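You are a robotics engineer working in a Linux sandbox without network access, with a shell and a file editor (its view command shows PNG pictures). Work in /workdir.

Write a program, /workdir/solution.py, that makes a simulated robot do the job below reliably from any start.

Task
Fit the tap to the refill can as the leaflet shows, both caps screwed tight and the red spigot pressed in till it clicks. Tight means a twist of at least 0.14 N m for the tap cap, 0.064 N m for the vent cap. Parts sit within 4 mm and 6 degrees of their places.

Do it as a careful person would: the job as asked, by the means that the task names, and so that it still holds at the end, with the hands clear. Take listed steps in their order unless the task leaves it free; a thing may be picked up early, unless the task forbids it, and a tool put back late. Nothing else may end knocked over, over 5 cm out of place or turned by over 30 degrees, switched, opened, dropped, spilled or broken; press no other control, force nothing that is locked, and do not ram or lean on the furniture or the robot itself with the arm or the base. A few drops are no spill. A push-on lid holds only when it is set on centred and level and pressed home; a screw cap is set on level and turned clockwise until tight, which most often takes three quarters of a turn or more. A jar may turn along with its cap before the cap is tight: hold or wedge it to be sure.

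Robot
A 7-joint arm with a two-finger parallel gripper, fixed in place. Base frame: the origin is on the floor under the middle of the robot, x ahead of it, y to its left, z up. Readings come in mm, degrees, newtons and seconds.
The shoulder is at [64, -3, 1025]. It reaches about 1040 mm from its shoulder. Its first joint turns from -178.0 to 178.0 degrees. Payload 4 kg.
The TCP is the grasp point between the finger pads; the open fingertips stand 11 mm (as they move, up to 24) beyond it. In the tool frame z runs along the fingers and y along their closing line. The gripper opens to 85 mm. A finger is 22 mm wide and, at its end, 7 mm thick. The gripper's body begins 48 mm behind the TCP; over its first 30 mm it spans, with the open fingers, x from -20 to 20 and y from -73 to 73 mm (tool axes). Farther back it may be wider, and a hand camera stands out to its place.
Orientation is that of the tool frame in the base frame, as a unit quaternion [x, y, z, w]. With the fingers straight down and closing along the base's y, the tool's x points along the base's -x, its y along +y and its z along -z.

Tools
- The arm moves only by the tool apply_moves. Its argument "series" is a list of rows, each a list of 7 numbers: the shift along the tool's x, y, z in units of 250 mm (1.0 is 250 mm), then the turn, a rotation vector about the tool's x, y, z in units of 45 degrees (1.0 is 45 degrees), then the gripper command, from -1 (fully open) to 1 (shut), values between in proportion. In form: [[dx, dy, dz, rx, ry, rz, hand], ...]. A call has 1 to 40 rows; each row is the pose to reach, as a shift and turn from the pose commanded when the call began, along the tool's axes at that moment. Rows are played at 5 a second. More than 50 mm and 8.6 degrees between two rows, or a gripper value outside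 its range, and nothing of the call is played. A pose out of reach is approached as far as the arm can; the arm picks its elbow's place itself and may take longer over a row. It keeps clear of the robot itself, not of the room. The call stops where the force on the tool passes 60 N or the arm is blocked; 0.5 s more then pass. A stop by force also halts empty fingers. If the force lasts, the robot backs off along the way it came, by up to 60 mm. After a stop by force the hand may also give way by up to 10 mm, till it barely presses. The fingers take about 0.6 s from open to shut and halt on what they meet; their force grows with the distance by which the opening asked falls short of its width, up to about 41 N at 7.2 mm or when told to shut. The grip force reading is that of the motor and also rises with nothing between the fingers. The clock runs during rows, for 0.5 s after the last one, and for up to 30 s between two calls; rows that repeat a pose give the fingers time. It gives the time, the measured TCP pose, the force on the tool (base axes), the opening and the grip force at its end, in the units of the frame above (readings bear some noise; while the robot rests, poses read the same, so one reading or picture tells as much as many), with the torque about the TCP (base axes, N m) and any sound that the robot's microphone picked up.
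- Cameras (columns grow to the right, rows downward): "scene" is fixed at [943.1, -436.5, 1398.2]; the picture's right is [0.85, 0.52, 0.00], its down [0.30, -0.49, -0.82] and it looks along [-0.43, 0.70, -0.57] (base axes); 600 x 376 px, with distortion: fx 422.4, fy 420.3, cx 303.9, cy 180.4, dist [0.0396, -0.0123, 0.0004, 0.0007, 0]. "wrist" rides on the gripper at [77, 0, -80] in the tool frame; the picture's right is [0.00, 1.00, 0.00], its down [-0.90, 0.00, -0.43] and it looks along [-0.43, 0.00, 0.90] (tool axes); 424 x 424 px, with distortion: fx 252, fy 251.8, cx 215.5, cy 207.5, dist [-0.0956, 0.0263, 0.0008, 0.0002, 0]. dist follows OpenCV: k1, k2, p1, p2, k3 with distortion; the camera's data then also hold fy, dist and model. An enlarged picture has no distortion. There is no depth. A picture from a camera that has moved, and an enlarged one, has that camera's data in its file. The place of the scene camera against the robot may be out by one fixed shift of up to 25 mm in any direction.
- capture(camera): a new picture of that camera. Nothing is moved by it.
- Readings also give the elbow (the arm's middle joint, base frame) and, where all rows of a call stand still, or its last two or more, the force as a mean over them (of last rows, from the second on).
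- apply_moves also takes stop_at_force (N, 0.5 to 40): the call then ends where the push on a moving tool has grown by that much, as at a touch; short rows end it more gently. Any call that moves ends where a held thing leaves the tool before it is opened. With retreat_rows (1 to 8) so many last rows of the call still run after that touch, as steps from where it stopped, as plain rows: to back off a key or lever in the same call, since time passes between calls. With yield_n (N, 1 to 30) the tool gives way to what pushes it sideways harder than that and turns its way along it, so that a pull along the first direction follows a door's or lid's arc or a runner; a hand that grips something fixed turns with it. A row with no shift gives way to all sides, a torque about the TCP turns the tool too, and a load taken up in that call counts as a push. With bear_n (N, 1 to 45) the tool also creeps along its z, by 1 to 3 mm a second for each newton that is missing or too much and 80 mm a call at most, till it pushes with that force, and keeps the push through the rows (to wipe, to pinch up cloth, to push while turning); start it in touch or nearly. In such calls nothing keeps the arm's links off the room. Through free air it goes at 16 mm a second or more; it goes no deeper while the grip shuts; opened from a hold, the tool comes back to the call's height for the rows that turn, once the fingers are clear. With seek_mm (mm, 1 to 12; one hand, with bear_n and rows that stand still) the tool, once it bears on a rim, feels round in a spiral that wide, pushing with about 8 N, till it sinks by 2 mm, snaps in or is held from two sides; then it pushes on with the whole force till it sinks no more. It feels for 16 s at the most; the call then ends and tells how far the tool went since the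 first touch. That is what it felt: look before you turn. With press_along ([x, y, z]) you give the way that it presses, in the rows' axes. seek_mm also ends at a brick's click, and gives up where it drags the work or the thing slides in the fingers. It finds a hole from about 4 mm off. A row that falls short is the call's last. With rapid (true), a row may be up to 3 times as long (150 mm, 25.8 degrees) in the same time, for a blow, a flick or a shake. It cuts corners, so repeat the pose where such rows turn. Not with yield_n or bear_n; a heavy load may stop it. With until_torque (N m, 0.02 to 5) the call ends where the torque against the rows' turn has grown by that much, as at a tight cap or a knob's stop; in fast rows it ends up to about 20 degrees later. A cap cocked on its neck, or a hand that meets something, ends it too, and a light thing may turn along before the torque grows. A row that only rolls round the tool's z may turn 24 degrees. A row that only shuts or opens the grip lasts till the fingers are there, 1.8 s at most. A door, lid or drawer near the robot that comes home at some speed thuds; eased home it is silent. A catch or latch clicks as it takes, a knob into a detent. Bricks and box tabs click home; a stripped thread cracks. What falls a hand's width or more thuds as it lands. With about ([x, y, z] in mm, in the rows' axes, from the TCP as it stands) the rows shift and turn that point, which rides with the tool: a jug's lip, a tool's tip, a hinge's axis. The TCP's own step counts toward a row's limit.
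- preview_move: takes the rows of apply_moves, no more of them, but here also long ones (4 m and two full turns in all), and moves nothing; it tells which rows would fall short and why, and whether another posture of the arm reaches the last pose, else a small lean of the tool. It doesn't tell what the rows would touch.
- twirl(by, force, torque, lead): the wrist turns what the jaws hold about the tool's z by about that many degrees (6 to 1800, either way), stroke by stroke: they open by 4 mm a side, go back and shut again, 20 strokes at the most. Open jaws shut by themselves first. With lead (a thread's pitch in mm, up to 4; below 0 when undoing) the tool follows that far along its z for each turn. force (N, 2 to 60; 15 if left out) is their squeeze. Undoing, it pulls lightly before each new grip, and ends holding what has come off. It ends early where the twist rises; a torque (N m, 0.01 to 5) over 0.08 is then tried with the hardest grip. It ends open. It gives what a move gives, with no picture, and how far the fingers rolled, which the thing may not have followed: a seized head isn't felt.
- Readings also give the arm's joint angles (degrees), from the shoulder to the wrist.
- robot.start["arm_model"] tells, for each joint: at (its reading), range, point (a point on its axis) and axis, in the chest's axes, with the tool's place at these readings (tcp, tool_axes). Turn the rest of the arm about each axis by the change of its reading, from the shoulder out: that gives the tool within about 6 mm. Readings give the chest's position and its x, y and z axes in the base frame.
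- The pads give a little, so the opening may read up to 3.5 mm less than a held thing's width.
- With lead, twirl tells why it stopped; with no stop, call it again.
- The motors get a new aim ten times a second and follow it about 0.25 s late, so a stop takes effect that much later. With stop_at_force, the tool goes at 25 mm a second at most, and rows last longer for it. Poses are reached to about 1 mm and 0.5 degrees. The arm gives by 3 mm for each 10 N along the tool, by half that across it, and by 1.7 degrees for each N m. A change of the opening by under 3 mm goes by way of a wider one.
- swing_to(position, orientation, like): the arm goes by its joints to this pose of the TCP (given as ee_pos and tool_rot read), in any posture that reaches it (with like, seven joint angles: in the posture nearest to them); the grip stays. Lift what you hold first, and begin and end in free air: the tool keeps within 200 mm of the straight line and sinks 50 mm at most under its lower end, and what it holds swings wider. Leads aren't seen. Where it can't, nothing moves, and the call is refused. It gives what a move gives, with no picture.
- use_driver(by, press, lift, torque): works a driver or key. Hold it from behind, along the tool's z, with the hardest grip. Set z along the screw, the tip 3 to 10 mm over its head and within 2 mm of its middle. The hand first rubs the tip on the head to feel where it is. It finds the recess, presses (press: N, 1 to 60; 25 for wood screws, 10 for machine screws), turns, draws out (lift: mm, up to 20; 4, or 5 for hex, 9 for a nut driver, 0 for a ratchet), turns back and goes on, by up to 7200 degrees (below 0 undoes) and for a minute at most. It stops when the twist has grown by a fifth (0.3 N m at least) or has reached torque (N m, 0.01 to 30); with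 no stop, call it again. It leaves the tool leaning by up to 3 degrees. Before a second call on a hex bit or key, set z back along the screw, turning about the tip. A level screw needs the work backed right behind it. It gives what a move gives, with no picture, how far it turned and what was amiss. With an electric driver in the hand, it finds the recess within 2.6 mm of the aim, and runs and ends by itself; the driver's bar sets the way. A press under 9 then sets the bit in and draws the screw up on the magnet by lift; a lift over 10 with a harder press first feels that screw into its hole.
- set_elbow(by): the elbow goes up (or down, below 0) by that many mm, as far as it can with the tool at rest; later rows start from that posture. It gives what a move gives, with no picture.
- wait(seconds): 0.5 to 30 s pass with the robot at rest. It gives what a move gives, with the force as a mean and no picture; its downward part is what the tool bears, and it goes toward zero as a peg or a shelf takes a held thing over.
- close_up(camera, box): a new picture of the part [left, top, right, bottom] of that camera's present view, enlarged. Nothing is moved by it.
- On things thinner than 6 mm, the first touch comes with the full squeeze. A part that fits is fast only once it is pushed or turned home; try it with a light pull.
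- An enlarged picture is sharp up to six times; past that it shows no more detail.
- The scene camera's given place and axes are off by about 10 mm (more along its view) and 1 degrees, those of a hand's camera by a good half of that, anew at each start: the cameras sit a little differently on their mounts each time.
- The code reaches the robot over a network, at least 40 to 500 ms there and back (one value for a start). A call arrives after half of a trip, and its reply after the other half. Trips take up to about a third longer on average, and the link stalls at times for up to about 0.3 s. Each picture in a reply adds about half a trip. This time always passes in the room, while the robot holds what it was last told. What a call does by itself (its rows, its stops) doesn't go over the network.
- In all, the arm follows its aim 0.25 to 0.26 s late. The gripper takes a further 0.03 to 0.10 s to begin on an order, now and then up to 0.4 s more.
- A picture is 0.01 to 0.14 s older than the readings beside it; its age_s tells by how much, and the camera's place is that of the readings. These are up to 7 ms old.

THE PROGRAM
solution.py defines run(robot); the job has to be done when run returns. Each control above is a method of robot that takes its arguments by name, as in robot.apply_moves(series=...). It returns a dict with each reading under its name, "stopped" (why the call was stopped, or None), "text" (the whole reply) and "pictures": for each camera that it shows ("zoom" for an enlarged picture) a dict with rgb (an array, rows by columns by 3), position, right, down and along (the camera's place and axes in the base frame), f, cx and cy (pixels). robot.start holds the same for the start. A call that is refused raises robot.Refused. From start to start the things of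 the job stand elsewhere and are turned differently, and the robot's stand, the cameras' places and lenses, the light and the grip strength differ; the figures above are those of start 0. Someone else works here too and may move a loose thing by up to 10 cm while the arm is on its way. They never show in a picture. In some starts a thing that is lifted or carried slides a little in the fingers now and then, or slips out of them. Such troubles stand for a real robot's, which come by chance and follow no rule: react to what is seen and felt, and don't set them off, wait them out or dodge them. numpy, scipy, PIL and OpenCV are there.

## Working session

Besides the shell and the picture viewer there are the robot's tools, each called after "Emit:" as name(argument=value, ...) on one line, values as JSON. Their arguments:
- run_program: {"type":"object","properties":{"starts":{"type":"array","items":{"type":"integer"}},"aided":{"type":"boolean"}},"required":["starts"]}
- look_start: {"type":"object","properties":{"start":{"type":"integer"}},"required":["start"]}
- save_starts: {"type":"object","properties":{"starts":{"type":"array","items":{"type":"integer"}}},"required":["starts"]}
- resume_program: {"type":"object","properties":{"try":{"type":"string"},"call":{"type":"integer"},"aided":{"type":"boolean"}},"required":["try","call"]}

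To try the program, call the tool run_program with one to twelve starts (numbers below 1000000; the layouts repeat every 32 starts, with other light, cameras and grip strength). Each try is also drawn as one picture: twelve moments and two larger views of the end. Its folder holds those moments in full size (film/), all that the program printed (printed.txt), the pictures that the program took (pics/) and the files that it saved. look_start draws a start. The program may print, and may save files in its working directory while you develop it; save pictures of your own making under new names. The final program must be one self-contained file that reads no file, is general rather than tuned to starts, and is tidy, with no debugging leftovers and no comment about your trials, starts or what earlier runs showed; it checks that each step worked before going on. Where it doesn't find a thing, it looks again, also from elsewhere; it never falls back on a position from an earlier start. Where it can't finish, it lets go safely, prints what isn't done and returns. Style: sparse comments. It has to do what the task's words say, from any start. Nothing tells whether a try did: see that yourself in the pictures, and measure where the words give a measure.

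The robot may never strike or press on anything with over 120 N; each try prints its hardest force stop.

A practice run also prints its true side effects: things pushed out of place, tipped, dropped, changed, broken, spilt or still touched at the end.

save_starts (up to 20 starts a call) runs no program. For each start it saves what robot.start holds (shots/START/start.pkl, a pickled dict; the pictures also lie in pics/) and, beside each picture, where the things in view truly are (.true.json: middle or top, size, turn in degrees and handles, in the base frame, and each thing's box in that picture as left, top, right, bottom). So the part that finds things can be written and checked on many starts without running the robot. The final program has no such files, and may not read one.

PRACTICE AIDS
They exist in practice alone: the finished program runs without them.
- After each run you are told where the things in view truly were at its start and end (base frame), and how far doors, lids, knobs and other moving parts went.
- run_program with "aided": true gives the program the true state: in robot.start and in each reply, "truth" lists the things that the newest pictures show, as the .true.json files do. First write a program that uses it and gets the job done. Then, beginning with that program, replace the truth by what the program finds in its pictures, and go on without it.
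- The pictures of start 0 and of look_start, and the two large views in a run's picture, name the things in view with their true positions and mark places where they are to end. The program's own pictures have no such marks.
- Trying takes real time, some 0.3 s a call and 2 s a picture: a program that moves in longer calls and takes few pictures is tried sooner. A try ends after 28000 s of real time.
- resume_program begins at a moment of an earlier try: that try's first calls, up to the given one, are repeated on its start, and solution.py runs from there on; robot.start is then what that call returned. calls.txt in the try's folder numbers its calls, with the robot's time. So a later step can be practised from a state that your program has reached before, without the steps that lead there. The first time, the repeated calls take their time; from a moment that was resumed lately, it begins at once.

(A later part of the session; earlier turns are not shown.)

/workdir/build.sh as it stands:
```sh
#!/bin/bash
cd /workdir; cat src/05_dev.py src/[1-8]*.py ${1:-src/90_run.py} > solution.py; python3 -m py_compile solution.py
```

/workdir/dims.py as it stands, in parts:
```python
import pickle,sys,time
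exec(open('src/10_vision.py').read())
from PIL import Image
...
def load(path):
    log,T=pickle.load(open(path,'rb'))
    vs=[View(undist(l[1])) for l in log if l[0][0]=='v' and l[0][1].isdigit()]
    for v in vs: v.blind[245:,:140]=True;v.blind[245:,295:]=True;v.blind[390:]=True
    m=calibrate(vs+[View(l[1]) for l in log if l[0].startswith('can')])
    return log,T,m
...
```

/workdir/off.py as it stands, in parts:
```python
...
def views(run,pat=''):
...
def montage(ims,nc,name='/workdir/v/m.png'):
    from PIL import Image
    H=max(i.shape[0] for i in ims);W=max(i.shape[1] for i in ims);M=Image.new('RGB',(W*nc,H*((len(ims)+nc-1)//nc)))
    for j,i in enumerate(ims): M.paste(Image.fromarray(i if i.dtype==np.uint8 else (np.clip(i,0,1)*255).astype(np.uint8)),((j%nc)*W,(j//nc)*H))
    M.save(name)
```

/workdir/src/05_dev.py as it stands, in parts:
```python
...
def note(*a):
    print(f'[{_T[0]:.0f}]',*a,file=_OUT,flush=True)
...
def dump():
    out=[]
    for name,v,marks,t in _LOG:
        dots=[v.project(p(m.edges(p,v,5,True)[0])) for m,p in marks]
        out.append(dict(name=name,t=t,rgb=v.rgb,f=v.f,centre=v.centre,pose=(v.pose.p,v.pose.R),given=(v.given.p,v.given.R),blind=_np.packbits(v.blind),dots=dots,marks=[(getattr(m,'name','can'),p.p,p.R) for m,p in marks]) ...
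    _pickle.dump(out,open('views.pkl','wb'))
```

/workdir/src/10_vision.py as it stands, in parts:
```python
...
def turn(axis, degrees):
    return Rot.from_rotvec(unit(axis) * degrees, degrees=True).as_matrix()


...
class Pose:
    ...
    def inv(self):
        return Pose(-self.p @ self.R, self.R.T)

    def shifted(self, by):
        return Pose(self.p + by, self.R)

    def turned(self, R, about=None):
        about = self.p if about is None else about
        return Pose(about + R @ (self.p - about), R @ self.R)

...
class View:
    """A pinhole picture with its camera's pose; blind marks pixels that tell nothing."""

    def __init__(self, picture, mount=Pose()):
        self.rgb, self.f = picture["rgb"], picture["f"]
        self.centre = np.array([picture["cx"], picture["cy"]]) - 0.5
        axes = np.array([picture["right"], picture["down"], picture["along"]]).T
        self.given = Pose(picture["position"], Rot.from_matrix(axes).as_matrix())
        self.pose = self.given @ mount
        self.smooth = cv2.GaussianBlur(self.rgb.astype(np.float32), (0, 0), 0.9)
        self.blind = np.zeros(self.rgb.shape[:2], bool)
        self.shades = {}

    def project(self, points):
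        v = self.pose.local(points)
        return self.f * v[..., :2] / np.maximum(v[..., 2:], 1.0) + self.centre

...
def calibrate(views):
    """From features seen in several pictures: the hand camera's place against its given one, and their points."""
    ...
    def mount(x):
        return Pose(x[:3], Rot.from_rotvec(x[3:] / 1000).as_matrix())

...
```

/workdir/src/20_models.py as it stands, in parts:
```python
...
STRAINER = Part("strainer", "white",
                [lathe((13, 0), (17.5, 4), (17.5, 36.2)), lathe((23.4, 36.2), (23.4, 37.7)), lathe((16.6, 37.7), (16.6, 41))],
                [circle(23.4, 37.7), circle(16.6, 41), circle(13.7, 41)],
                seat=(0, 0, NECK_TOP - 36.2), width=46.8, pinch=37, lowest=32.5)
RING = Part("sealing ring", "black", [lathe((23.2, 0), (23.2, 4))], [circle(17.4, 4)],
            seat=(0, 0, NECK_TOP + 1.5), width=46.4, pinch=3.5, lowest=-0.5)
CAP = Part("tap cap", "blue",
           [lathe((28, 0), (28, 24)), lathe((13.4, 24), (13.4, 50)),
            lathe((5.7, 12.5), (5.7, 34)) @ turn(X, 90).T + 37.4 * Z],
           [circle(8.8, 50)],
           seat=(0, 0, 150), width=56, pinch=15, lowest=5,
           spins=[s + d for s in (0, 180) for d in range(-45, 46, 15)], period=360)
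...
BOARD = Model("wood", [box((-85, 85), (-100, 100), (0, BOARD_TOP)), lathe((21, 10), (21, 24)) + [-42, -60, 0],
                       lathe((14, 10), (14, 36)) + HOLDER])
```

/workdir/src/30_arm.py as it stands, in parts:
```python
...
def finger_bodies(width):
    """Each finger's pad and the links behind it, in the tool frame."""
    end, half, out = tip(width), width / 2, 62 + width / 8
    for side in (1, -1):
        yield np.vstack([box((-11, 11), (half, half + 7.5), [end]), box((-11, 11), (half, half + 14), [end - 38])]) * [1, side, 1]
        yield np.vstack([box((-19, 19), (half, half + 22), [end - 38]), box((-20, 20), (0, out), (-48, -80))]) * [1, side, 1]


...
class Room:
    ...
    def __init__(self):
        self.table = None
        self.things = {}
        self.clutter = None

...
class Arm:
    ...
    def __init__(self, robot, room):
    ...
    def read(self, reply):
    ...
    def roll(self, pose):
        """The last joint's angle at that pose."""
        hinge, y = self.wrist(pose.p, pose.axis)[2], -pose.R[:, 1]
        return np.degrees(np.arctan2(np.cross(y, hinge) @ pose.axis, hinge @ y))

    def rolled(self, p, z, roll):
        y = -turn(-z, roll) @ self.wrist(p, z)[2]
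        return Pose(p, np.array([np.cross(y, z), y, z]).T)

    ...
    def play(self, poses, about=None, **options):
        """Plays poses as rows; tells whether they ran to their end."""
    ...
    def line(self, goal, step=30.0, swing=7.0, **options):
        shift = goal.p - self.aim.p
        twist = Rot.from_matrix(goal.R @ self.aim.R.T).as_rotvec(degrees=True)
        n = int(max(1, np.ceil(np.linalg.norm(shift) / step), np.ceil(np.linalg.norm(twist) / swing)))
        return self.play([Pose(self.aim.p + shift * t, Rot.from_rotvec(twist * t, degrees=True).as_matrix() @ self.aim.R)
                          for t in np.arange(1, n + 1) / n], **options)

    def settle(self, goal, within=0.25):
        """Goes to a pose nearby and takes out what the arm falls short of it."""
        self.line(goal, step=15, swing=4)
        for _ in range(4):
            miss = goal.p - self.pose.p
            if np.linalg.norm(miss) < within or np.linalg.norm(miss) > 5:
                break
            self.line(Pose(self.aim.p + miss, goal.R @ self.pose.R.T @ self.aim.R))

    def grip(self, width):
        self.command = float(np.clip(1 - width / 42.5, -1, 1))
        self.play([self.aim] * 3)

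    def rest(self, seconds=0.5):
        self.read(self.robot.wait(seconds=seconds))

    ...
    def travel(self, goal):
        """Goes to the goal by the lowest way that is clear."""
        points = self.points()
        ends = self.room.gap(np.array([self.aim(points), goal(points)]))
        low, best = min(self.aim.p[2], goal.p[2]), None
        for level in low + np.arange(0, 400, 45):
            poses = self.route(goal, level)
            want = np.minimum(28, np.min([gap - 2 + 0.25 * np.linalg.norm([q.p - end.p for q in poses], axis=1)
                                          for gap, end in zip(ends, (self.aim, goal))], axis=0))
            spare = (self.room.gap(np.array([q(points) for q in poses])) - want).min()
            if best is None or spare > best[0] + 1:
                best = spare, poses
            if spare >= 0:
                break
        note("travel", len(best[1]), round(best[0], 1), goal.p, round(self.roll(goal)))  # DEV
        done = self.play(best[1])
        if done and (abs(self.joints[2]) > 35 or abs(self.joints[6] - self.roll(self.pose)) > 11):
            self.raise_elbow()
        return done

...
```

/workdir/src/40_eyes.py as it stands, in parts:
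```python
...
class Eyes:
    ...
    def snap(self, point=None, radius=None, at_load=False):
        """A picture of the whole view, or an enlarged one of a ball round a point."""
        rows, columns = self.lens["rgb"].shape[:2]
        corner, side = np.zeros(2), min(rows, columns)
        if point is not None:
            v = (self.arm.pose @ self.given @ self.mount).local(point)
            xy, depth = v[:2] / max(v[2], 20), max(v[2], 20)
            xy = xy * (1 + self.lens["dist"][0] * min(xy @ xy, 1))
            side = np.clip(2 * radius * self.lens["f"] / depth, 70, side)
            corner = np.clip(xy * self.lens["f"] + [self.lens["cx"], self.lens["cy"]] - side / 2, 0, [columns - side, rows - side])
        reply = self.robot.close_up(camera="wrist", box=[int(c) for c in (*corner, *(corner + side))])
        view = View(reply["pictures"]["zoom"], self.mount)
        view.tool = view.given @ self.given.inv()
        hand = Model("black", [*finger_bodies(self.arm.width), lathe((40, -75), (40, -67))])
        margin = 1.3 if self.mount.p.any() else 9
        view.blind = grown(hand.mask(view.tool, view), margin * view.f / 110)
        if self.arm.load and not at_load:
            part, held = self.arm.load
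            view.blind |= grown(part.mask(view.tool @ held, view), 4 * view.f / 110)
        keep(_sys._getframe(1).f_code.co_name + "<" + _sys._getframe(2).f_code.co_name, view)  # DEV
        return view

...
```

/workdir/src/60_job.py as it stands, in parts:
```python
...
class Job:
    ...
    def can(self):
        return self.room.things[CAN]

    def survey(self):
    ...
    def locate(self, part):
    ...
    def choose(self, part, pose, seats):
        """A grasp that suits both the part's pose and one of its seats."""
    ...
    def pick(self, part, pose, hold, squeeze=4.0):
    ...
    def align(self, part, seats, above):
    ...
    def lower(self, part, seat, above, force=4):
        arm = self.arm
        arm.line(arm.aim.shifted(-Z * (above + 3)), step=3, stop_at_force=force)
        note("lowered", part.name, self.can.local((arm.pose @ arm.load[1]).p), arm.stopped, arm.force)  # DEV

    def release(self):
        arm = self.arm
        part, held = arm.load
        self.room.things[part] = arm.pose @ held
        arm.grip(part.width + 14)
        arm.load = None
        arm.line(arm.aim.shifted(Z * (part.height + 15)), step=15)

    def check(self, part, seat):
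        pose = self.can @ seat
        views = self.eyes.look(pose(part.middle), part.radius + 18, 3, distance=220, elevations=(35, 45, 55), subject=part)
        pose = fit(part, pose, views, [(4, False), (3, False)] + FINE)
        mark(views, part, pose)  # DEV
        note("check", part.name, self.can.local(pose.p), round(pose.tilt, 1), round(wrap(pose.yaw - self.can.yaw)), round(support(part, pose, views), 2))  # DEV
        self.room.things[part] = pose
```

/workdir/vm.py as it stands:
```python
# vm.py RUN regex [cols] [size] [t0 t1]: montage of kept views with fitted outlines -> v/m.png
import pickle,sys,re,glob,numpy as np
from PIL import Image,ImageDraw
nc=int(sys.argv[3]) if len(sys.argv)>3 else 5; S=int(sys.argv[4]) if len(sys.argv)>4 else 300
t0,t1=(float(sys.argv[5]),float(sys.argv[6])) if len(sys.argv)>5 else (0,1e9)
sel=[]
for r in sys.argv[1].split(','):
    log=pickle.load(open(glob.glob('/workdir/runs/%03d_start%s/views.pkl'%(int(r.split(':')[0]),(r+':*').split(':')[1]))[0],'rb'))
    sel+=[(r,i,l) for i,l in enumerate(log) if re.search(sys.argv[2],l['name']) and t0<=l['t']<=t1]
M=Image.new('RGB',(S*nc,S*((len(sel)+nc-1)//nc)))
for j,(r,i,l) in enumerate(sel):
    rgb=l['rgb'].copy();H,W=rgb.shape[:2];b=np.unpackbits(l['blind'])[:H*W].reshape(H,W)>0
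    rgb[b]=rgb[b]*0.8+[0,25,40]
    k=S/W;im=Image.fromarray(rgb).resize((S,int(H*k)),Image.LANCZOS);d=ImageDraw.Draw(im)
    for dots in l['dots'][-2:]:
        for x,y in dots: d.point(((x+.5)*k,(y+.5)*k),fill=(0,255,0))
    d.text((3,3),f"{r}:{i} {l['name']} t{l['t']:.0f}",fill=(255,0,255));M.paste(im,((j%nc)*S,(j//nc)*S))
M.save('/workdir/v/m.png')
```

```bash
cd /workdir && grep -v "travel\|candidate" runs/007_start9/notes.txt; python3 vm.py 7 'look|pick|inspect|align' 7 230
```

```text
[31] CAL 1376 1184 [-2.38  2.32  5.87 -6.25 -6.55  4.45] [0.08 0.19 0.22 0.18 0.1  0.18]
[31] can [336.93 533.31 738.97] -32.3 overlap 0.85
[31] leaflet 342 [646.91 390.86 738.97] -48.3 30.2 380 235
[31]   board 0.23 [603.18 253.65 738.97] 134.9
[50] can [336.9  533.58 738.92] -32.23 sup 0.91
[66]   recognise strainer [712.61 147.03 760.41] tilt 0.5 yaw -4 sup 0.93 ov 0.92
[66] grasp strainer spin 270 lean 0 gap 35.9
[74] hover [ 0.3  -0.24  0.  ] 0.94
[75] down [-0.35 -0.54  0.65] None
[77] gripped 45.1 9.4
[77] in hand [0.   2.17 0.75] [ 1.05  0.53 -1.53] sup 0.99 45.1
[78] in hand [-0.84  2.21  1.89] [ 0.94 -0.72 -0.19] sup 0.83 45.1
[88] in hand [-0.03  2.14  0.7 ] [ 0.55  0.78 -2.69] sup 0.93 45.1
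[88] can again [ 0.8  -0.71  0.  ] 0.04 0.93
[93] !! ['play', 'line', 'lower'] stopped in row 17: the force on the tool changed by as much as was asked; the commanded pose now lies on the row's line, as far along as the tool got {'stopped in row 17': "the force on the tool changed by as much as was asked; the commanded pose now lies on the row's line, as far along as the tool got"}
[93] lowered strainer [  0.62   0.53 133.99] stopped in row 17: the force on the tool changed by as much as was asked; the commanded pose now lies on the row's line, as far along as the tool got [ 0.6 -0.6  1. ]
[109] check strainer [  0.69   0.46 131.67] 0.1 78 0.76
[122]   recognise sealing ring [532.34 239.02 763.5 ] tilt 1.1 yaw 0 sup 0.88 ov 0.47
[122] grasp sealing ring spin 270 lean 0 gap 7.2
[133] hover [ 0.73 -0.06  0.  ] 0.97
[134] down [-1.27 -0.25 -0.2 ] None
[136] gripped 45.3 10.8
[136] in hand [-2.01  0.97  2.33] [-5.61 -2.03 -5.45] sup 0.81 45.3
[137] in hand [-0.58  1.7   0.86] [-2.56 -1.72  1.1 ] sup 0.94 45.3
[146] in hand [-0.37  1.7   0.59] [-2.57 -1.43 -1.12] sup 0.9 45.3
[146] can again [ 0.79 -0.64  0.  ] -0.23 0.83
[148] !! ['play', 'line', 'lower'] stopped in row 6: the force on the tool changed by as much as was asked; the commanded pose now lies on the row's line, as far along as the tool got {'stopped in row 6': "the force on the tool changed by as much as was asked; the commanded pose now lies on the row's line, as far along as the tool got"}
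[148] lowered sealing ring [ -0.13   0.25 170.46] stopped in row 6: the force on the tool changed by as much as was asked; the commanded pose now lies on the row's line, as far along as the tool got [-0.4  0.4  0.7]
[171] check sealing ring [  0.43   0.7  168.81] 5.2 59 0.52
```

View /workdir/v/m.png

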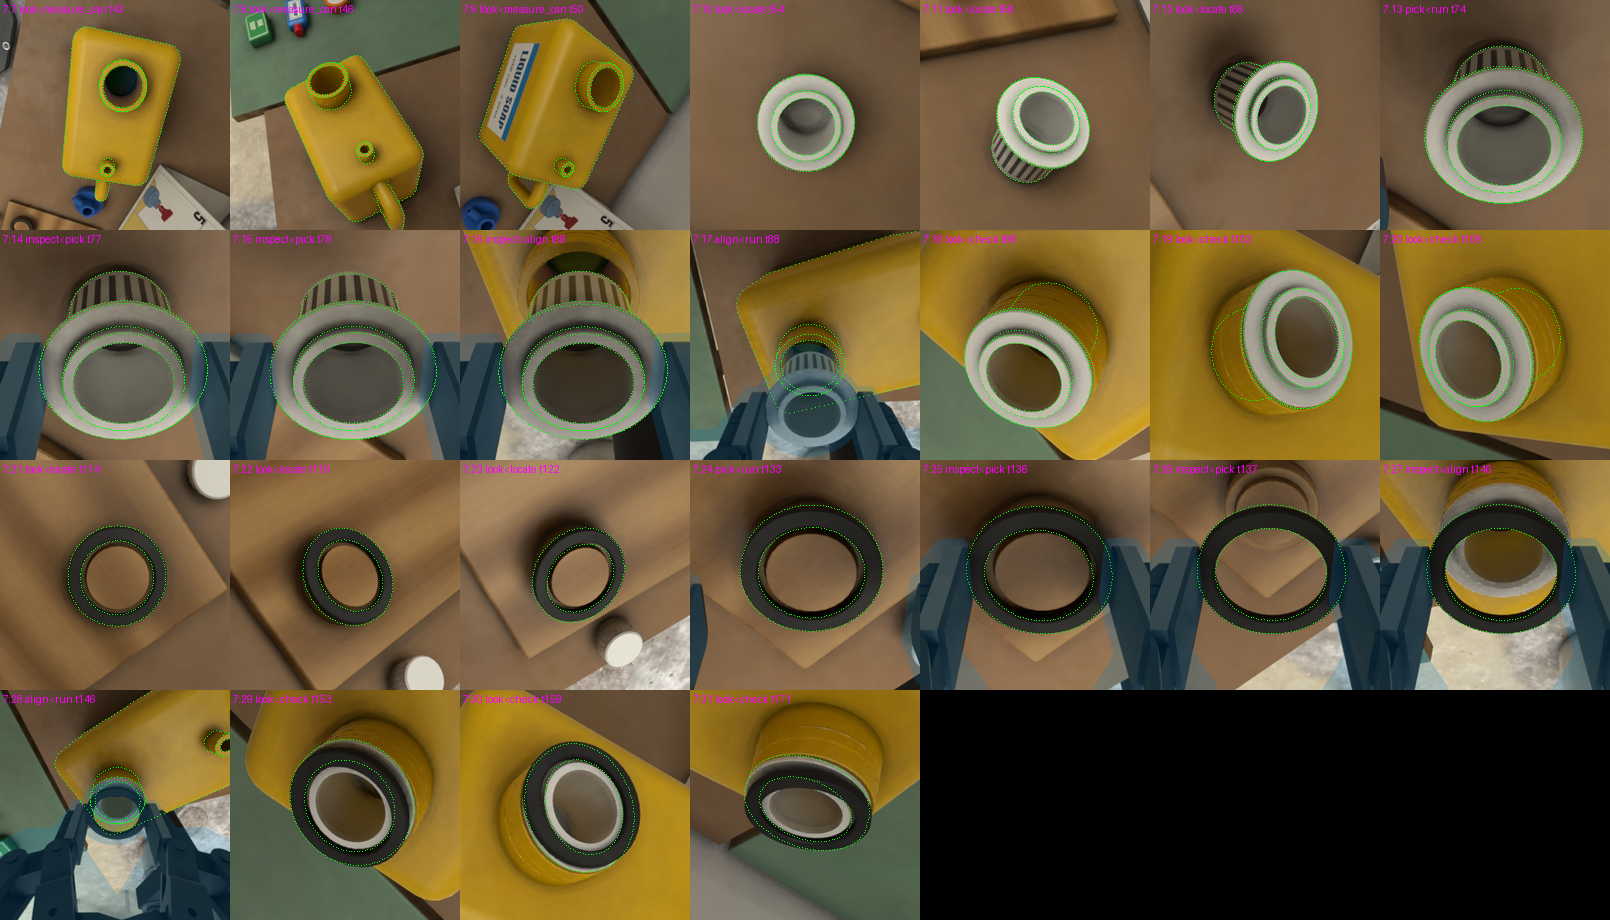

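```bash
cd /workdir && cat > t2.py <<'E'
exec(open('/workdir/off.py').read())
vs=views(7)
import pickle
G=None
s=pickle.load(open('shots/9/start.pkl','rb'))
tool0=Pose(s['ee_pos'],Rot.from_quat(s['tool_rot']).as_matrix());G=tool0.inv()@View(s['pictures']['wrist']).given
print(G.p,G.R)
ims=[]
for i,w in ((0,85.1),(14,45.1),(28,45.3)):
    v=vs[i];tool=v.given@G.inv()
    k=2;im=cv2.resize((np.sqrt(v.rgb/255.)*255).astype(np.uint8),None,fx=k,fy=k,interpolation=cv2.INTER_CUBIC)
    for b in list(finger_bodies(w))[::2]:
        P=((v.project(tool(b))+.5)*k-.5)
        for a,c in ((0,1),(0,2),(1,3),(2,3),(0,4),(2,6),(1,5),(3,7)): cv2.line(im,tuple(P[a].round().astype(int)),tuple(P[c].round().astype(int)),(0,255,0),1)
    ims.append(im[300:])
montage(ims,2)
E
python3 t2.py; grep -A9 "^66" runs/007_start9/trace.txt | cut -c1-200;  grep -A8 "^13[23]" runs/007_start9/trace.txt | cut -c1-200 | head -12
```

```text
[ 76.9   1.  -79.4] [[-0.   -0.9  -0.43]
 [ 1.   -0.    0.  ]
 [-0.   -0.43  0.9 ]]
132.2 play<line<settle p [532.9, 238.9, 801.4] yaw 179.4 lean 1.0 F [-0.3, 0.3, 1.1] T [-0.01, 0.03, -0.01] w 61.0 0.0 q [24, 45, -4, 88, 3, 47, -30]  
133.0 play<line<settle p [531.6, 238.5, 801.3] yaw 179.9 lean 1.4 F [-0.4, -0.3, -0.4] T [-0.04, 0.02, -0.02] w 61.0 0.0 q [23, 45, -5, 88, 3, 46, -29]  
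134.5 play<line<pick p [531.0, 238.4, 782.4] yaw 179.9 lean 1.4 F [0.1, -0.3, -0.5] T [-0.02, -0.02, -0.03] w 61.0 0.0 q [23, 46, -5, 89, 3, 44, -29]  
135.9 play<grip<pick p [531.1, 238.3, 782.8] yaw 179.9 lean 1.4 F [0.17, 0.15, -0.23] T [-0.01, 0.02, 0.01] w 45.3 10.8 q [23, 46, -5, 89, 3, 44, -29]  
137.3 play<line<pick p [531.4, 238.5, 823.0] yaw 179.9 lean 1.4 F [-0.1, -0.7, -0.9] T [-0.01, 0.0, 0.03] w 45.3 10.4 q [23, 43, -5, 88, 3, 49, -29]  
141.6 play<travel<align p [334.9, 532.8, 943.0] yaw -152.0 lean 0.2 F [0.5, 0.0, -1.5] T [0.01, 0.0, 0.03] w 45.3 10.4 q [57, 45, -12, 59, 8, 77, -39]  
142.4 play<line<settle p [335.0, 532.7, 942.9] yaw -152.0 lean 0.2 F [-0.06, 0.42, -0.14] T [0.0, 0.0, 0.03] w 45.3 11.0 q [57, 45, -12, 59, 8, 77, -39]  
143.2 play<line<settle p [336.6, 532.0, 942.7] yaw -152.0 lean 0.2 F [-0.3, -0.8, -0.7] T [0.01, 0.0, -0.01] w 45.3 10.8 q [57, 45, -12, 59, 8, 77, -39]  
144.0 play<line<settle p [336.2, 533.1, 942.8] yaw -152.0 lean 0.6 F [-0.5, -0.2, 0.1] T [-0.01, 0.03, 0.0] w 45.3 10.5 q [57, 45, -12, 58, 8, 77, -39]  
144.9 play<line<settle p [336.1, 531.9, 942.3] yaw -152.5 lean 0.3 F [-0.1, -0.3, -0.4] T [0.03, 0.02, -0.03] w 45.3 10.7 q [57, 45, -11, 59, 8, 76, -40]  
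```

View /workdir/v/m.png

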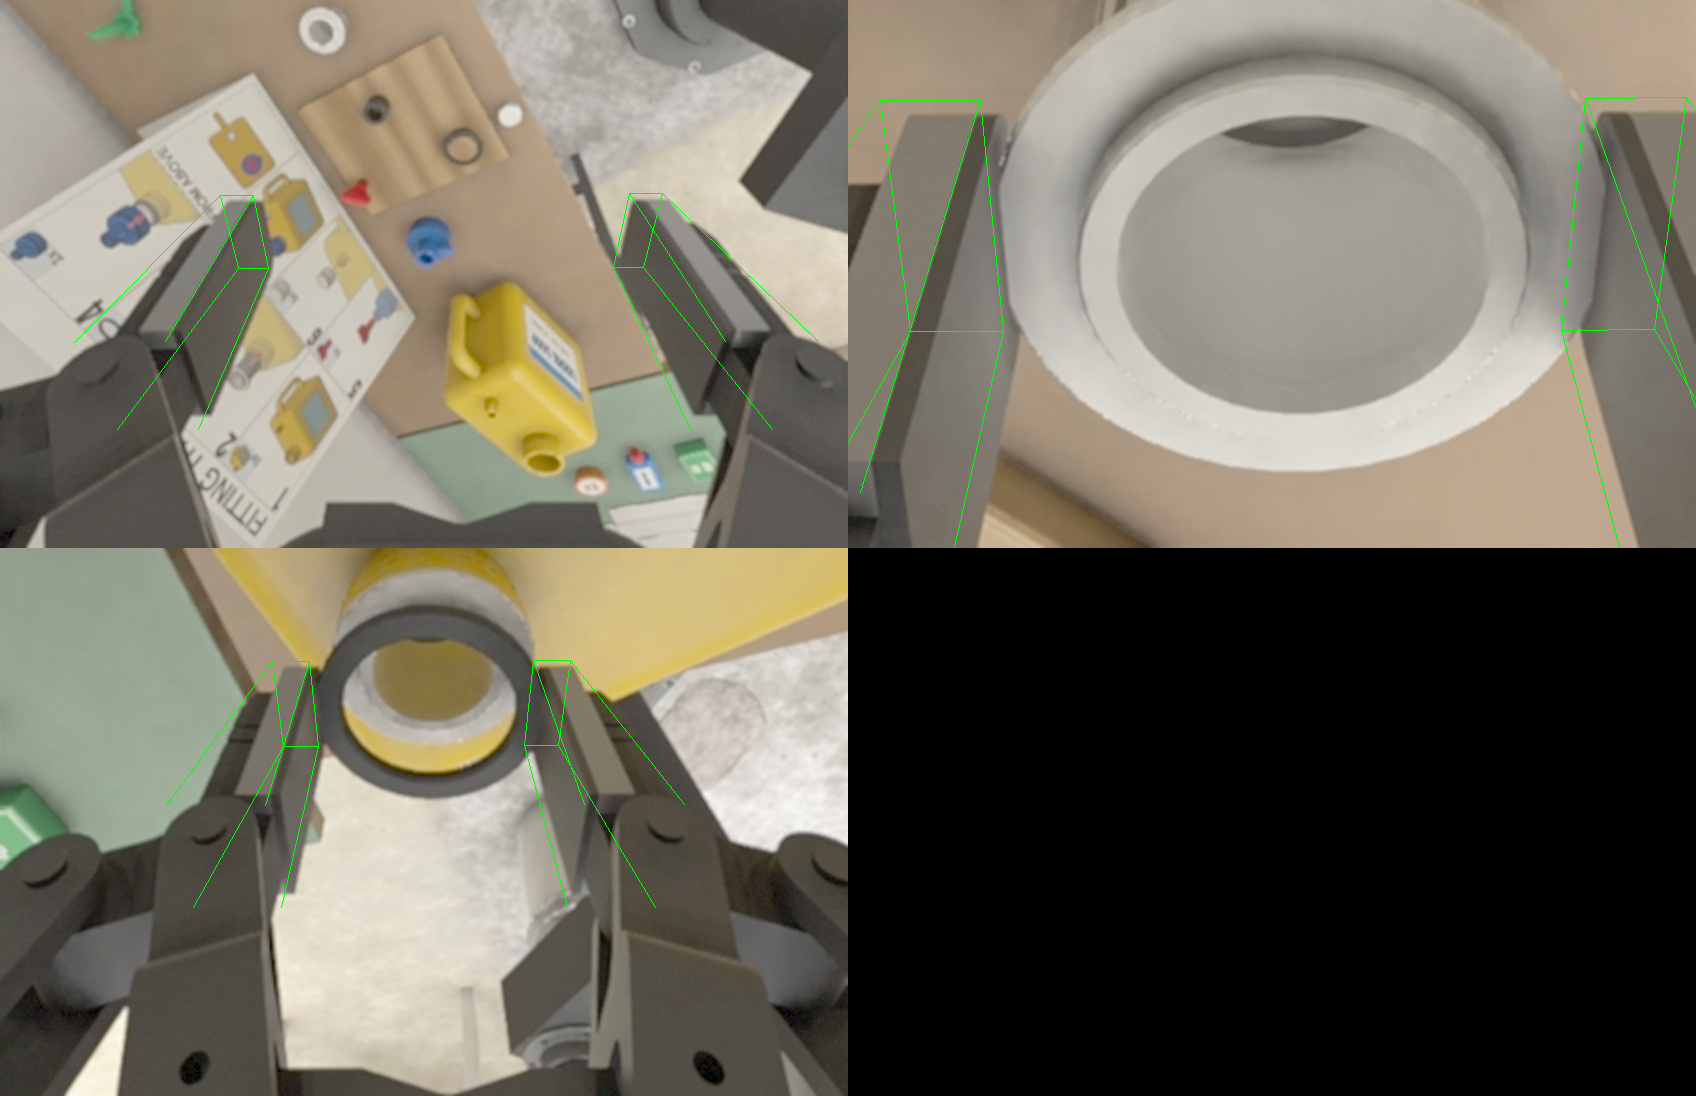

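```bash
cd /workdir && cat > e5.py <<'E'

def run(robot):
    job=Job(robot);arm=job.arm;eyes=job.eyes
    try:
        job.survey();note('mount',eyes.mount.p,Rot.from_matrix(eyes.mount.R).as_rotvec()*1000,'given',eyes.given.p)
        p=job.room.things[BOARD].p*[0.9,0.9,1]+Z*250
        vs=[]
        for r in range(-150,151,50):
            arm.travel(arm.rolled(p,-Z,r));arm.rest();vs.append(eyes.snap())
            note('cam in tool',(arm.pose.inv()@vs[-1].given).p)
        calibrate(vs)
        def err(tag): note(tag,arm.pose.p-arm.aim.p,Rot.from_matrix(arm.pose.R@arm.aim.R.T).as_rotvec(degrees=True))
        err('0')
        for k in range(3): arm.play([arm.aim]);err('still')
        for k in range(3): arm.rest();err('wait')
        for k in range(5): arm.line(arm.aim.shifted(X*0.5));err('x.5')
        for k in range(4): arm.line(arm.aim.shifted(-Z*3));err('z3')
        for k in range(4): arm.line(arm.aim.shifted(-Z*12),step=3,stop_at_force=5);err('z12')
        for k in range(3): arm.play([arm.aim.shifted(Z*15)]*3);err('z15 hold');arm.rest();err('  wait')
    finally: dump()
E
./build.sh e5.py
```

```text
(no output)
```

Emit:
run_program(starts=[9])

```text
start 9: the program ran to its end; ended at 119 s after 71 calls; force stops 0; side effects: none; picture: runs/008_start9/film.png
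truly, at the start (base frame, mm): refill can middle [392.0, 498.0, 823.0], turned -32.0 degrees; strainer cup middle [712.0, 146.0, 761.0], turned 73.0 degrees; sealing ring middle [532.0, 238.0, 764.0], turned -45.0 degrees; tap cap middle [529.0, 389.0, 765.0], turned -64.0 degrees; tap spigot middle [636.0, 334.0, 771.0], turned 4.0 degrees; vent cap middle [493.0, 186.0, 748.0], turned -129.0 degrees
truly, at the end (base frame, mm): refill can middle [392.0, 498.0, 823.0], turned -32.0 degrees; strainer cup middle [712.0, 146.0, 761.0], turned 73.0 degrees; sealing ring middle [532.0, 238.0, 764.0], turned -45.0 degrees; tap cap middle [529.0, 389.0, 765.0], turned -64.0 degrees; tap spigot middle [636.0, 334.0, 771.0], turned 4.0 degrees; vent cap middle [493.0, 186.0, 748.0], turned -129.0 degrees; tap parts board middle [605.0, 251.0, 758.0], turned -45.0 degrees; tap leaflet middle [724.0, 453.0, 873.0], turned -48.0 degrees; rinsed bottle middle [783.0, 20.0, 764.0], turned -45.0 degrees; rinsed bottle middle [826.0, -23.0, 764.0], turned -45.0 degrees
```

```bash
cd /workdir && grep -v "travel\|candidate" runs/008_start9/notes.txt
```

```text
[31] CAL 1397 1187 [-2.72  2.79  5.09 -6.06 -6.05  4.12] [0.08 0.19 0.21 0.18 0.09 0.18]
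[31] can [336.58 533.26 739.85] -32.2 overlap 0.85
[31] leaflet 375 [648.88 388.73 739.85] -48.3 30.2 387 232
[31]   board 0.23 [602.94 253.63 739.85] 134.9
[53] can [336.86 533.15 739.46] -32.25 sup 0.87
[53] mount [-2.72  2.79  5.09] [-6.06 -6.05  4.12] given [ 76.9   1.  -79.4]
[66] cam in tool [ 76.06   0.1  -79.46]
[70] cam in tool [ 76.29  -0.53 -79.62]
[73] cam in tool [ 77.04  -0.87 -79.72]
[79] cam in tool [ 77.54  -0.5  -79.68]
[82] cam in tool [ 77.71   0.02 -79.72]
[86] cam in tool [ 77.65   0.78 -79.45]
[92] cam in tool [ 76.63   0.91 -79.56]
[92] CAL 1955 1691 [ -5.35  16.87 -60.12  -6.41   2.31 -12.76] [ 1.8   7.42 23.99  0.28  8.16 16.99]
[92] 0 [-0.15  0.33  0.15] [-0.22  0.12 -0.21]
[94] still [-0.25  0.43  0.15] [-0.22  0.12 -0.21]
[95] still [-0.25  0.43  0.15] [-0.22  0.12 -0.21]
[95] still [-0.15  0.43  0.15] [-0.22  0.12 -0.21]
[96] wait [-0.15  0.43  0.25] [-0.22  0.12 -0.21]
[98] wait [-0.15  0.43  0.25] [-0.22  0.12 -0.21]
[99] wait [-0.25  0.43  0.15] [-0.22  0.12 -0.21]
[99] x.5 [-0.65  0.43  0.15] [-0.22  0.12 -0.21]
[100] x.5 [ 0.15 -0.27  0.15] [-0.22  0.12 -0.21]
[101] x.5 [-0.45 -0.27  0.05] [-0.22  0.12 -0.21]
[102] x.5 [0.35 0.03 0.25] [-0.22  0.12 -0.21]
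[103] x.5 [-0.15 -0.07  0.25] [-0.22  0.12 -0.21]
[104] z3 [-0.15  0.13 -0.15] [-0.22  0.12 -0.21]
[104] z3 [-0.45  0.03 -0.25] [-0.22  0.12 -0.21]
[105] z3 [-0.45 -0.07 -0.45] [-0.22  0.12 -0.21]
[106] z3 [-0.15  0.03  0.25] [-0.22  0.12 -0.21]
[108] z12 [-0.35 -0.17 -0.15] [-0.22  0.12 -0.21]
[109] z12 [-0.55  0.03  0.25] [-0.22  0.12 -0.21]
[110] z12 [ 0.35 -0.67 -0.35] [-0.22  0.12 -0.21]
[112] z12 [-0.25 -0.87  0.15] [-0.22  0.12 -0.21]
[113] z15 hold [ 0.05 -0.37 -0.65] [-0.11  0.12 -0.21]
[114]   wait [-0.05 -0.37 -0.85] [-0.22  0.12 -0.21]
[115] z15 hold [0.35 0.03 0.05] [-0.11  0.12 -0.21]
[116]   wait [ 0.35  0.03 -0.05] [-0.22  0.12 -0.21]
[118] z15 hold [ 0.05 -0.07  0.15] [-0.11  0.12 -0.21]
[118]   wait [ 0.05 -0.07  0.05] [-0.22  0.12 -0.21]
```

```bash
cd /workdir
python3 - <<'E'
p='src/40_eyes.py';s=open(p).read()
s=s.replace('''        view = View(reply["pictures"]["zoom"], self.mount)
        view.tool = view.given @ self.given.inv()
''','''        view = View(reply["pictures"]["zoom"])
        view.tool = Pose(reply["ee_pos"], view.given.R @ self.given.R.T)
        view.given = view.tool @ self.given
        view.pose = view.given @ self.mount
''')
open(p,'w').write(s)
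p='src/10_vision.py';s=open(p).read()
s=s.replace("def __init__(self, picture, mount=Pose()):","def __init__(self, picture):").replace('''        self.given = Pose(picture["position"], Rot.from_matrix(axes).as_matrix())
        self.pose = self.given @ mount
''','''        self.pose = self.given = Pose(picture["position"], Rot.from_matrix(axes).as_matrix())
''')
open(p,'w').write(s)
p='src/30_arm.py';s=open(p).read()
a=s.index("    def settle(");b=s.index("    def grip(")
s=s[:a]+'''    def settle(self, goal):
        """Goes to a pose nearby and takes out what the arm falls short of it."""
        for _ in range(4):
            self.line(goal, step=15, swing=4)
            miss, twist = self.pose.p - goal.p, Rot.from_matrix(self.pose.R @ goal.R.T).as_rotvec(degrees=True)
            askew = np.linalg.norm(twist) > 0.9
            if self.stopped or np.linalg.norm(miss) < 0.7 and not askew:
                break
            self.aim = Pose(goal.p + 0.6 * miss, Rot.from_rotvec(0.7 * twist * askew, degrees=True).as_matrix() @ goal.R)

'''+s[b:]
s=s.replace("done = self.play(best[1])","done = self.play(best[1] + [goal])")
open(p,'w').write(s)
E
cat > e6.py <<'E'

def run(robot):
    job=Job(robot);arm=job.arm
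    try:
        job.survey()
        for part,above in ((STRAINER,48),(RING,14)):
            pose=job.locate(part)
            seats=[part.seat@Pose(R=turn(Z,a)) for a in range(0,360,15)]
            hold=job.choose(part,pose,seats)
            job.pick(part,pose,hold)
            seat=job.align(part,seats,above)
            job.lower(part,seat,above)
            job.release()
        part=CAP;pose=job.locate(part)
        seats=[part.seat@Pose(R=turn(Z,a)) for a in range(0,360,15)]
        hold=job.choose(part,pose,seats)
        job.pick(part,pose,hold,8)
        seats=[s for s in seats if arm.roll(job.can@s@hold)>135]
        seat=job.align(part,seats,32)
        job.lower(part,seat,32)
        def st(tag):
            c=job.can.inv()@arm.pose@arm.load[1]
            note(tag,c.p,'yaw %.0f'%c.yaw,'J7',arm.joints[6],'F',arm.force,'T',arm.reply['ft_torque'],arm.width)
        st('set')
        for stroke in range(3):
            while arm.joints[6]>-140:
                arm.play([arm.aim.turned(turn(Z,-a)) for a in (5,10,15,15,15)],bear_n=5);st('turn')
                if abs(arm.reply['ft_torque'][2])>0.6: break
            else:
                held=arm.load[1];w=arm.pose@held
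                arm.grip(74);arm.line(arm.aim.shifted(Z*50));arm.line(arm.aim.turned(turn(Z,179)),swing=8);arm.line(arm.aim.shifted(-Z*50));arm.grip(48)
                arm.load=part,arm.pose.inv()@w
                continue
            break
        job.release()
        job.check(part,job.can.inv()@job.room.things[CAP])
    finally: dump()
E
./build.sh e6.py
```

```text
(no output)
```

Emit:
run_program(starts=[9])

```text
start 9: the program crashed; ended at 11 s after 3 calls; force stops 0; side effects: none; picture: runs/009_start9/film.png
truly, at the start (base frame, mm): refill can middle [392.0, 498.0, 823.0], turned -32.0 degrees; strainer cup middle [712.0, 146.0, 761.0], turned 73.0 degrees; sealing ring middle [532.0, 238.0, 764.0], turned -45.0 degrees; tap cap middle [529.0, 389.0, 765.0], turned -64.0 degrees; tap spigot middle [636.0, 334.0, 771.0], turned 4.0 degrees; vent cap middle [493.0, 186.0, 748.0], turned -129.0 degrees
truly, at the end (base frame, mm): refill can middle [392.0, 498.0, 823.0], turned -32.0 degrees; strainer cup middle [712.0, 146.0, 761.0], turned 73.0 degrees; sealing ring middle [532.0, 238.0, 764.0], turned -45.0 degrees; tap cap middle [529.0, 389.0, 765.0], turned -64.0 degrees; tap spigot middle [636.0, 334.0, 771.0], turned 4.0 degrees; vent cap middle [493.0, 186.0, 748.0], turned -129.0 degrees; rinsed bottle middle [783.0, 20.0, 764.0], turned -45.0 degrees
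Traceback (most recent call last):
  File "solution.py", line 1131, in run
    job.survey()
    ~~~~~~~~~~^^
  File "solution.py", line 993, in survey
    views = [self.eyes.overview(bearing + aside, *rest) for aside, *rest in sweep]
             ~~~~~~~~~~~~~~~~~~^^^^^^^^^^^^^^^^^^^^^^^^
  File "solution.py", line 740, in overview
    return self.snap()
           ~~~~~~~~~^^
  File "solution.py", line 691, in snap
    view.tool = Pose(reply["ee_pos"], view.given.R @ self.given.R.T)
                     ~~~~~^^^^^^^^^^
KeyError: 'ee_pos'
```

```bash
cd /workdir && grep -v "travel\|candidate" runs/009_start9/notes.txt | cut -c1-260
```

```text
(no output)
```

```bash
cd /workdir && sed -i 's/view.tool = Pose(reply\["ee_pos"\], /view.tool = Pose(self.arm.pose.p, /' src/40_eyes.py && sed -i 's/done = self.play(best\[1\] + \[goal\])/done = self.play(best[1] + [goal] * 2)/' src/30_arm.py && ./build.sh e6.py && wc -l src/*.py solution.py
```

```text
    23 src/05_dev.py
   348 src/10_vision.py
    51 src/20_models.py
   216 src/30_arm.py
   102 src/40_eyes.py
   220 src/50_find.py
   166 src/60_job.py
  1163 solution.py
  2289 total
```

Emit:
run_program(starts=[9])

```text
start 9: the program ran to its end; ended at 362 s after 170 calls; force stops 0; side effects: none; picture: runs/010_start9/film.png
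truly, at the start (base frame, mm): refill can middle [392.0, 498.0, 823.0], turned -32.0 degrees; strainer cup middle [712.0, 146.0, 761.0], turned 73.0 degrees; sealing ring middle [532.0, 238.0, 764.0], turned -45.0 degrees; tap cap middle [529.0, 389.0, 765.0], turned -64.0 degrees; tap spigot middle [636.0, 334.0, 771.0], turned 4.0 degrees; vent cap middle [493.0, 186.0, 748.0], turned -129.0 degrees
truly, at the end (base frame, mm): refill can middle [392.0, 497.0, 823.0], turned -32.0 degrees; tap cap middle [336.0, 535.0, 923.0], turned -173.0 degrees; tap spigot middle [636.0, 334.0, 771.0], turned 4.0 degrees; vent cap middle [493.0, 186.0, 748.0], turned -129.0 degrees
```

```bash
cd /workdir && grep -v "travel\|candidate" runs/010_start9/notes.txt | cut -c1-260
```

```text
[34] CAL 1405 1200 [-3.78  2.29  5.39 -6.62 -6.18  4.6 ] [0.08 0.19 0.23 0.18 0.1  0.18]
[34] can [336.6  532.35 739.1 ] -32.2 overlap 0.85
[34] leaflet 354 [649.27 387.11 739.1 ] -48.1 30.2 388 231
[34]   board 0.23 [602.93 252.76 739.1 ] 134.9
[54] can [336.31 532.44 739.39] -32.18 sup 0.9
[72]   recognise strainer [712.12 146.34 760.74] tilt 0.4 yaw 24 sup 0.9 ov 0.92
[72] grasp strainer spin 255 lean 0 gap 36.0
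[78] hover [1.19 0.21 0.  ] 0.89
[80] down [-0.32 -0.53  0.12] None
[81] gripped 45.8 12.3
[81] in hand [0.76 0.61 0.85] [-0.13  0.23 -0.73] sup 0.96 45.8
[83] in hand [0.1  0.63 1.78] [-0.21 -0.93  2.64] sup 0.85 45.8
[92] in hand [0.71 0.59 0.83] [ 0.04  0.29 -2.42] sup 0.95 45.8
[92] can again [1.03 0.43 0.  ] -0.11 0.9
[97] !! ['play', 'line', 'lower'] stopped in row 17: the force on the tool changed by as much as was asked; the commanded pose now lies on the row's line, as far along as the tool got {'stopped in row 17': "the force on the tool changed by as much as was asked
[97] lowered strainer [  0.1   -0.04 134.94] stopped in row 17: the force on the tool changed by as much as was asked; the commanded pose now lies on the row's line, as far along as the tool got [-0.8  0.3 -0.1]
[125]   recognise sealing ring [532.49 238.31 762.84] tilt 0.9 yaw 0 sup 0.9 ov 0.49
[125] grasp sealing ring spin 255 lean 0 gap 7.9
[136] hover [ 0.32 -0.2   0.  ] 0.87
[137] down [-0.38 -0.16 -0.04] None
[139] gripped 47.1 16.2
[139] in hand [-2.8   0.5   1.66] [-1.41  3.13  4.44] sup 0.98 47.1
[141] in hand [-0.3   0.41  0.52] [-1.73 -0.58 -0.07] sup 0.91 47.1
[147] in hand [-0.06  0.42 -0.02] [-1.51  0.53  5.05] sup 0.99 47.1
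[147] can again [ 0.64 -0.81  0.  ] 0.41 0.64
[150] !! ['play', 'line', 'lower'] stopped in row 6: the force on the tool changed by as much as was asked; the commanded pose now lies on the row's line, as far along as the tool got {'stopped in row 6': "the force on the tool changed by as much as was asked;
[150] lowered sealing ring [ -0.02   0.64 168.15] stopped in row 6: the force on the tool changed by as much as was asked; the commanded pose now lies on the row's line, as far along as the tool got [ 0.2 -0.5  0.6]
[169]   recognise tap cap [532.86 390.5  763.78] tilt 0.1 yaw -63 sup 0.67 ov 0.95
[169] grasp tap cap spin -30 lean 0 gap 7.9
[207] hover [0.23 0.05 0.  ] 0.74
[210] down [1.14 0.3  0.29] None
[211] gripped 56.5 33.4
[211] in hand [ 0.29 -0.37 -0.34] [-0.46 -0.83 -0.77] sup 0.91 56.5
[213] in hand [ 0.45 -0.46 -0.53] [-0.3  -0.89 -2.28] sup 1.0 56.5
[225] in hand [ 2.16 -0.38 -4.74] [ 0.66 -7.32 -2.12] sup 0.79 56.5
[225] can again [-0.09 -0.56  0.  ] -0.22 1.0
[227] !! ['play', 'line', 'lower'] stopped in row 6: the force on the tool changed by as much as was asked; the commanded pose now lies on the row's line, as far along as the tool got {'stopped in row 6': "the force on the tool changed by as much as was asked;
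[227] lowered tap cap [ -0.07  -0.15 169.68] stopped in row 6: the force on the tool changed by as much as was asked; the commanded pose now lies on the row's line, as far along as the tool got [-0.2  0.1  0.8]
[227] set [ -0.07  -0.15 169.68] yaw -180 J7 145.9 F [-0.2  0.1  0.8] T [0.01, 0.04, -0.01] 56.5
[229] turn [ -0.61  -0.46 165.08] yaw 165 J7 132.0 F [-2.77 -0.25  2.88] T [-0.12, 0.16, 0.01] 56.5
[231] turn [ -0.61  -0.48 165.08] yaw 150 J7 118.3 F [-2.02 -1.5   4.54] T [-0.04, 0.15, 0.06] 56.5
[232] turn [ -0.86   0.18 165.28] yaw 135 J7 104.6 F [-1.53  0.32  5.15] T [0.01, 0.16, 0.07] 56.5
[234] turn [ -0.87  -0.47 165.28] yaw 120 J7 91.0 F [-2.54  0.47  4.55] T [0.06, 0.19, 0.04] 56.5
[235] turn [ -0.89   0.7  165.08] yaw 105 J7 77.1 F [-1.36  1.72  4.77] T [0.09, 0.13, 0.02] 56.5
[237] turn [ -1.03   0.25 164.98] yaw 90 J7 63.7 F [-1.58  3.21  4.71] T [0.18, 0.11, 0.05] 56.5
[239] turn [ -0.23   1.26 165.08] yaw 75 J7 50.0 F [0.09 3.7  5.17] T [0.19, 0.06, 0.03] 56.5
[240] turn [ -0.54   1.05 165.08] yaw 60 J7 35.7 F [-0.16  3.39  4.83] T [0.17, 0.02, 0.06] 56.5
[242] turn [  0.49   1.51 164.99] yaw 45 J7 21.8 F [1.79 4.36 5.23] T [0.18, -0.03, 0.04] 56.5
[243] turn [  0.14   0.69 165.09] yaw 30 J7 8.0 F [0.34 4.5  5.26] T [0.23, -0.01, 0.07] 56.5
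[245] turn [  1.4    0.61 165.09] yaw 15 J7 -5.9 F [2.   2.01 5.18] T [0.15, -0.1, 0.06] 56.5
[247] turn [  1.67   0.3  165.09] yaw 0 J7 -19.7 F [1.72 2.91 5.26] T [0.12, -0.09, -0.02] 56.5
[248] turn [  1.8   -0.01 165.19] yaw -15 J7 -33.8 F [2.89 1.88 5.32] T [0.11, -0.15, 0.03] 56.5
[250] turn [  1.86  -0.25 165.19] yaw -30 J7 -47.6 F [1.94 1.54 4.99] T [0.08, -0.15, 0.04] 56.5
[251] turn [  1.97  -0.45 164.89] yaw -45 J7 -61.7 F [ 2.71 -0.27  5.14] T [0.0, -0.13, 0.01] 56.5
[253] turn [  1.91  -0.82 164.99] yaw -60 J7 -75.4 F [2.58 0.21 4.84] T [-0.02, -0.19, 0.02] 56.5
[255] turn [  1.69  -1.76 165.  ] yaw -75 J7 -89.2 F [ 1.76 -0.14  4.72] T [-0.04, -0.13, 0.05] 56.5
[256] turn [  2.3   -0.94 164.69] yaw -90 J7 -103.0 F [ 2.08 -1.04  5.54] T [-0.12, -0.13, 0.07] 56.5
[258] turn [  1.37  -2.13 165.1 ] yaw -105 J7 -116.7 F [ 1.41 -1.88  4.57] T [-0.14, -0.09, 0.05] 56.5
[259] turn [  1.71  -1.82 165.  ] yaw -120 J7 -130.8 F [ 1.58 -3.71  5.4 ] T [-0.21, -0.04, 0.0] 56.5
[261] turn [  0.66  -1.95 165.1 ] yaw -135 J7 -144.4 F [-0.53 -3.27  5.01] T [-0.16, 0.0, 0.05] 56.5
[273] turn [  0.43  -1.91 164.9 ] yaw -150 J7 4.5 F [ 1.09 -0.05  5.33] T [-0.1, 0.04, 0.06] 56.3
[275] turn [  0.17  -1.81 164.6 ] yaw -165 J7 -9.7 F [ 1.41 -0.57  4.69] T [-0.11, -0.03, 0.03] 56.3
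[276] turn [  0.14  -1.44 164.2 ] yaw -180 J7 -23.2 F [2.69 1.02 5.5 ] T [-0.12, 0.01, 0.02] 56.3
[278] turn [ -0.03  -1.17 164.  ] yaw 165 J7 -37.4 F [2.2  0.54 4.99] T [-0.07, 0.08, 0.03] 56.3
[280] turn [ -0.07  -0.94 163.8 ] yaw 150 J7 -50.8 F [2.56 0.98 5.35] T [-0.13, 0.1, 0.03] 56.3
[281] turn [ -0.41  -0.73 163.8 ] yaw 135 J7 -64.7 F [2.33 0.63 4.95] T [-0.13, 0.06, 0.04] 56.3
[283] turn [ -0.43  -0.47 163.6 ] yaw 120 J7 -78.4 F [3.17 2.79 3.89] T [-0.14, 0.1, 0.0] 56.3
[284] turn [ -0.27  -0.19 163.4 ] yaw 105 J7 -92.2 F [2.77 1.21 4.94] T [-0.12, 0.08, 0.04] 56.3
[286] turn [ -0.06  -0.03 163.1 ] yaw 90 J7 -105.8 F [2.52 0.03 5.5 ] T [-0.08, 0.05, 0.02] 56.3
[288] turn [  0.11   0.07 162.9 ] yaw 75 J7 -119.4 F [3.42 1.84 4.55] T [-0.01, -0.1, -0.04] 56.3
[289] turn [  0.39   0.11 162.7 ] yaw 60 J7 -132.9 F [3.65 2.23 4.44] T [0.0, -0.13, 0.01] 56.3
[291] turn [  0.83   0.12 162.4 ] yaw 45 J7 -146.9 F [3.72 1.15 4.61] T [0.06, 0.04, -0.03] 56.3
[304] turn [  1.14   0.09 162.21] yaw 30 J7 2.5 F [ 2.09 -0.03  6.07] T [-0.13, 0.04, 0.02] 56.3
[305] turn [  1.35  -0.14 162.01] yaw 15 J7 -11.3 F [ 1.76 -0.08  4.89] T [-0.13, 0.03, 0.03] 56.3
[307] turn [  1.62  -0.13 161.91] yaw -0 J7 -25.1 F [ 1.92 -0.47  4.95] T [-0.04, -0.08, 0.04] 56.3
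[308] turn [  1.69  -0.36 161.71] yaw -15 J7 -38.6 F [2.14 0.33 4.88] T [-0.07, 0.07, 0.02] 56.3
[310] turn [  1.74  -0.64 161.41] yaw -30 J7 -52.7 F [ 1.28 -0.88  5.57] T [0.01, -0.1, 0.02] 56.3
[312] turn [  1.88  -0.98 160.91] yaw -45 J7 -66.2 F [ 1.87 -0.31  5.36] T [-0.05, 0.03, 0.03] 56.3
[313] turn [  1.73  -1.29 160.71] yaw -60 J7 -80.1 F [2.02 0.67 5.1 ] T [-0.15, 0.14, -0.01] 56.3
[315] turn [  1.52  -1.54 160.51] yaw -75 J7 -93.7 F [2.02 0.11 4.51] T [-0.12, 0.01, 0.04] 56.3
[316] turn [  1.08  -1.95 160.51] yaw -90 J7 -107.2 F [ 2.27 -0.09  4.83] T [-0.09, 0.1, -0.01] 56.3
[318] turn [  0.74  -2.04 160.3 ] yaw -105 J7 -120.8 F [3.09 1.27 5.31] T [-0.06, 0.12, 0.02] 56.3
[320] turn [  0.49  -2.06 160.11] yaw -120 J7 -134.5 F [3.91 1.2  4.54] T [-0.02, 0.08, -0.01] 56.3
[321] turn [  0.42  -1.86 159.7 ] yaw -135 J7 -148.3 F [3.14 0.73 4.99] T [-0.01, -0.02, -0.02] 55.9
[361] check tap cap [  0.33  -0.34 158.04] 0.2 -141 0.84
```

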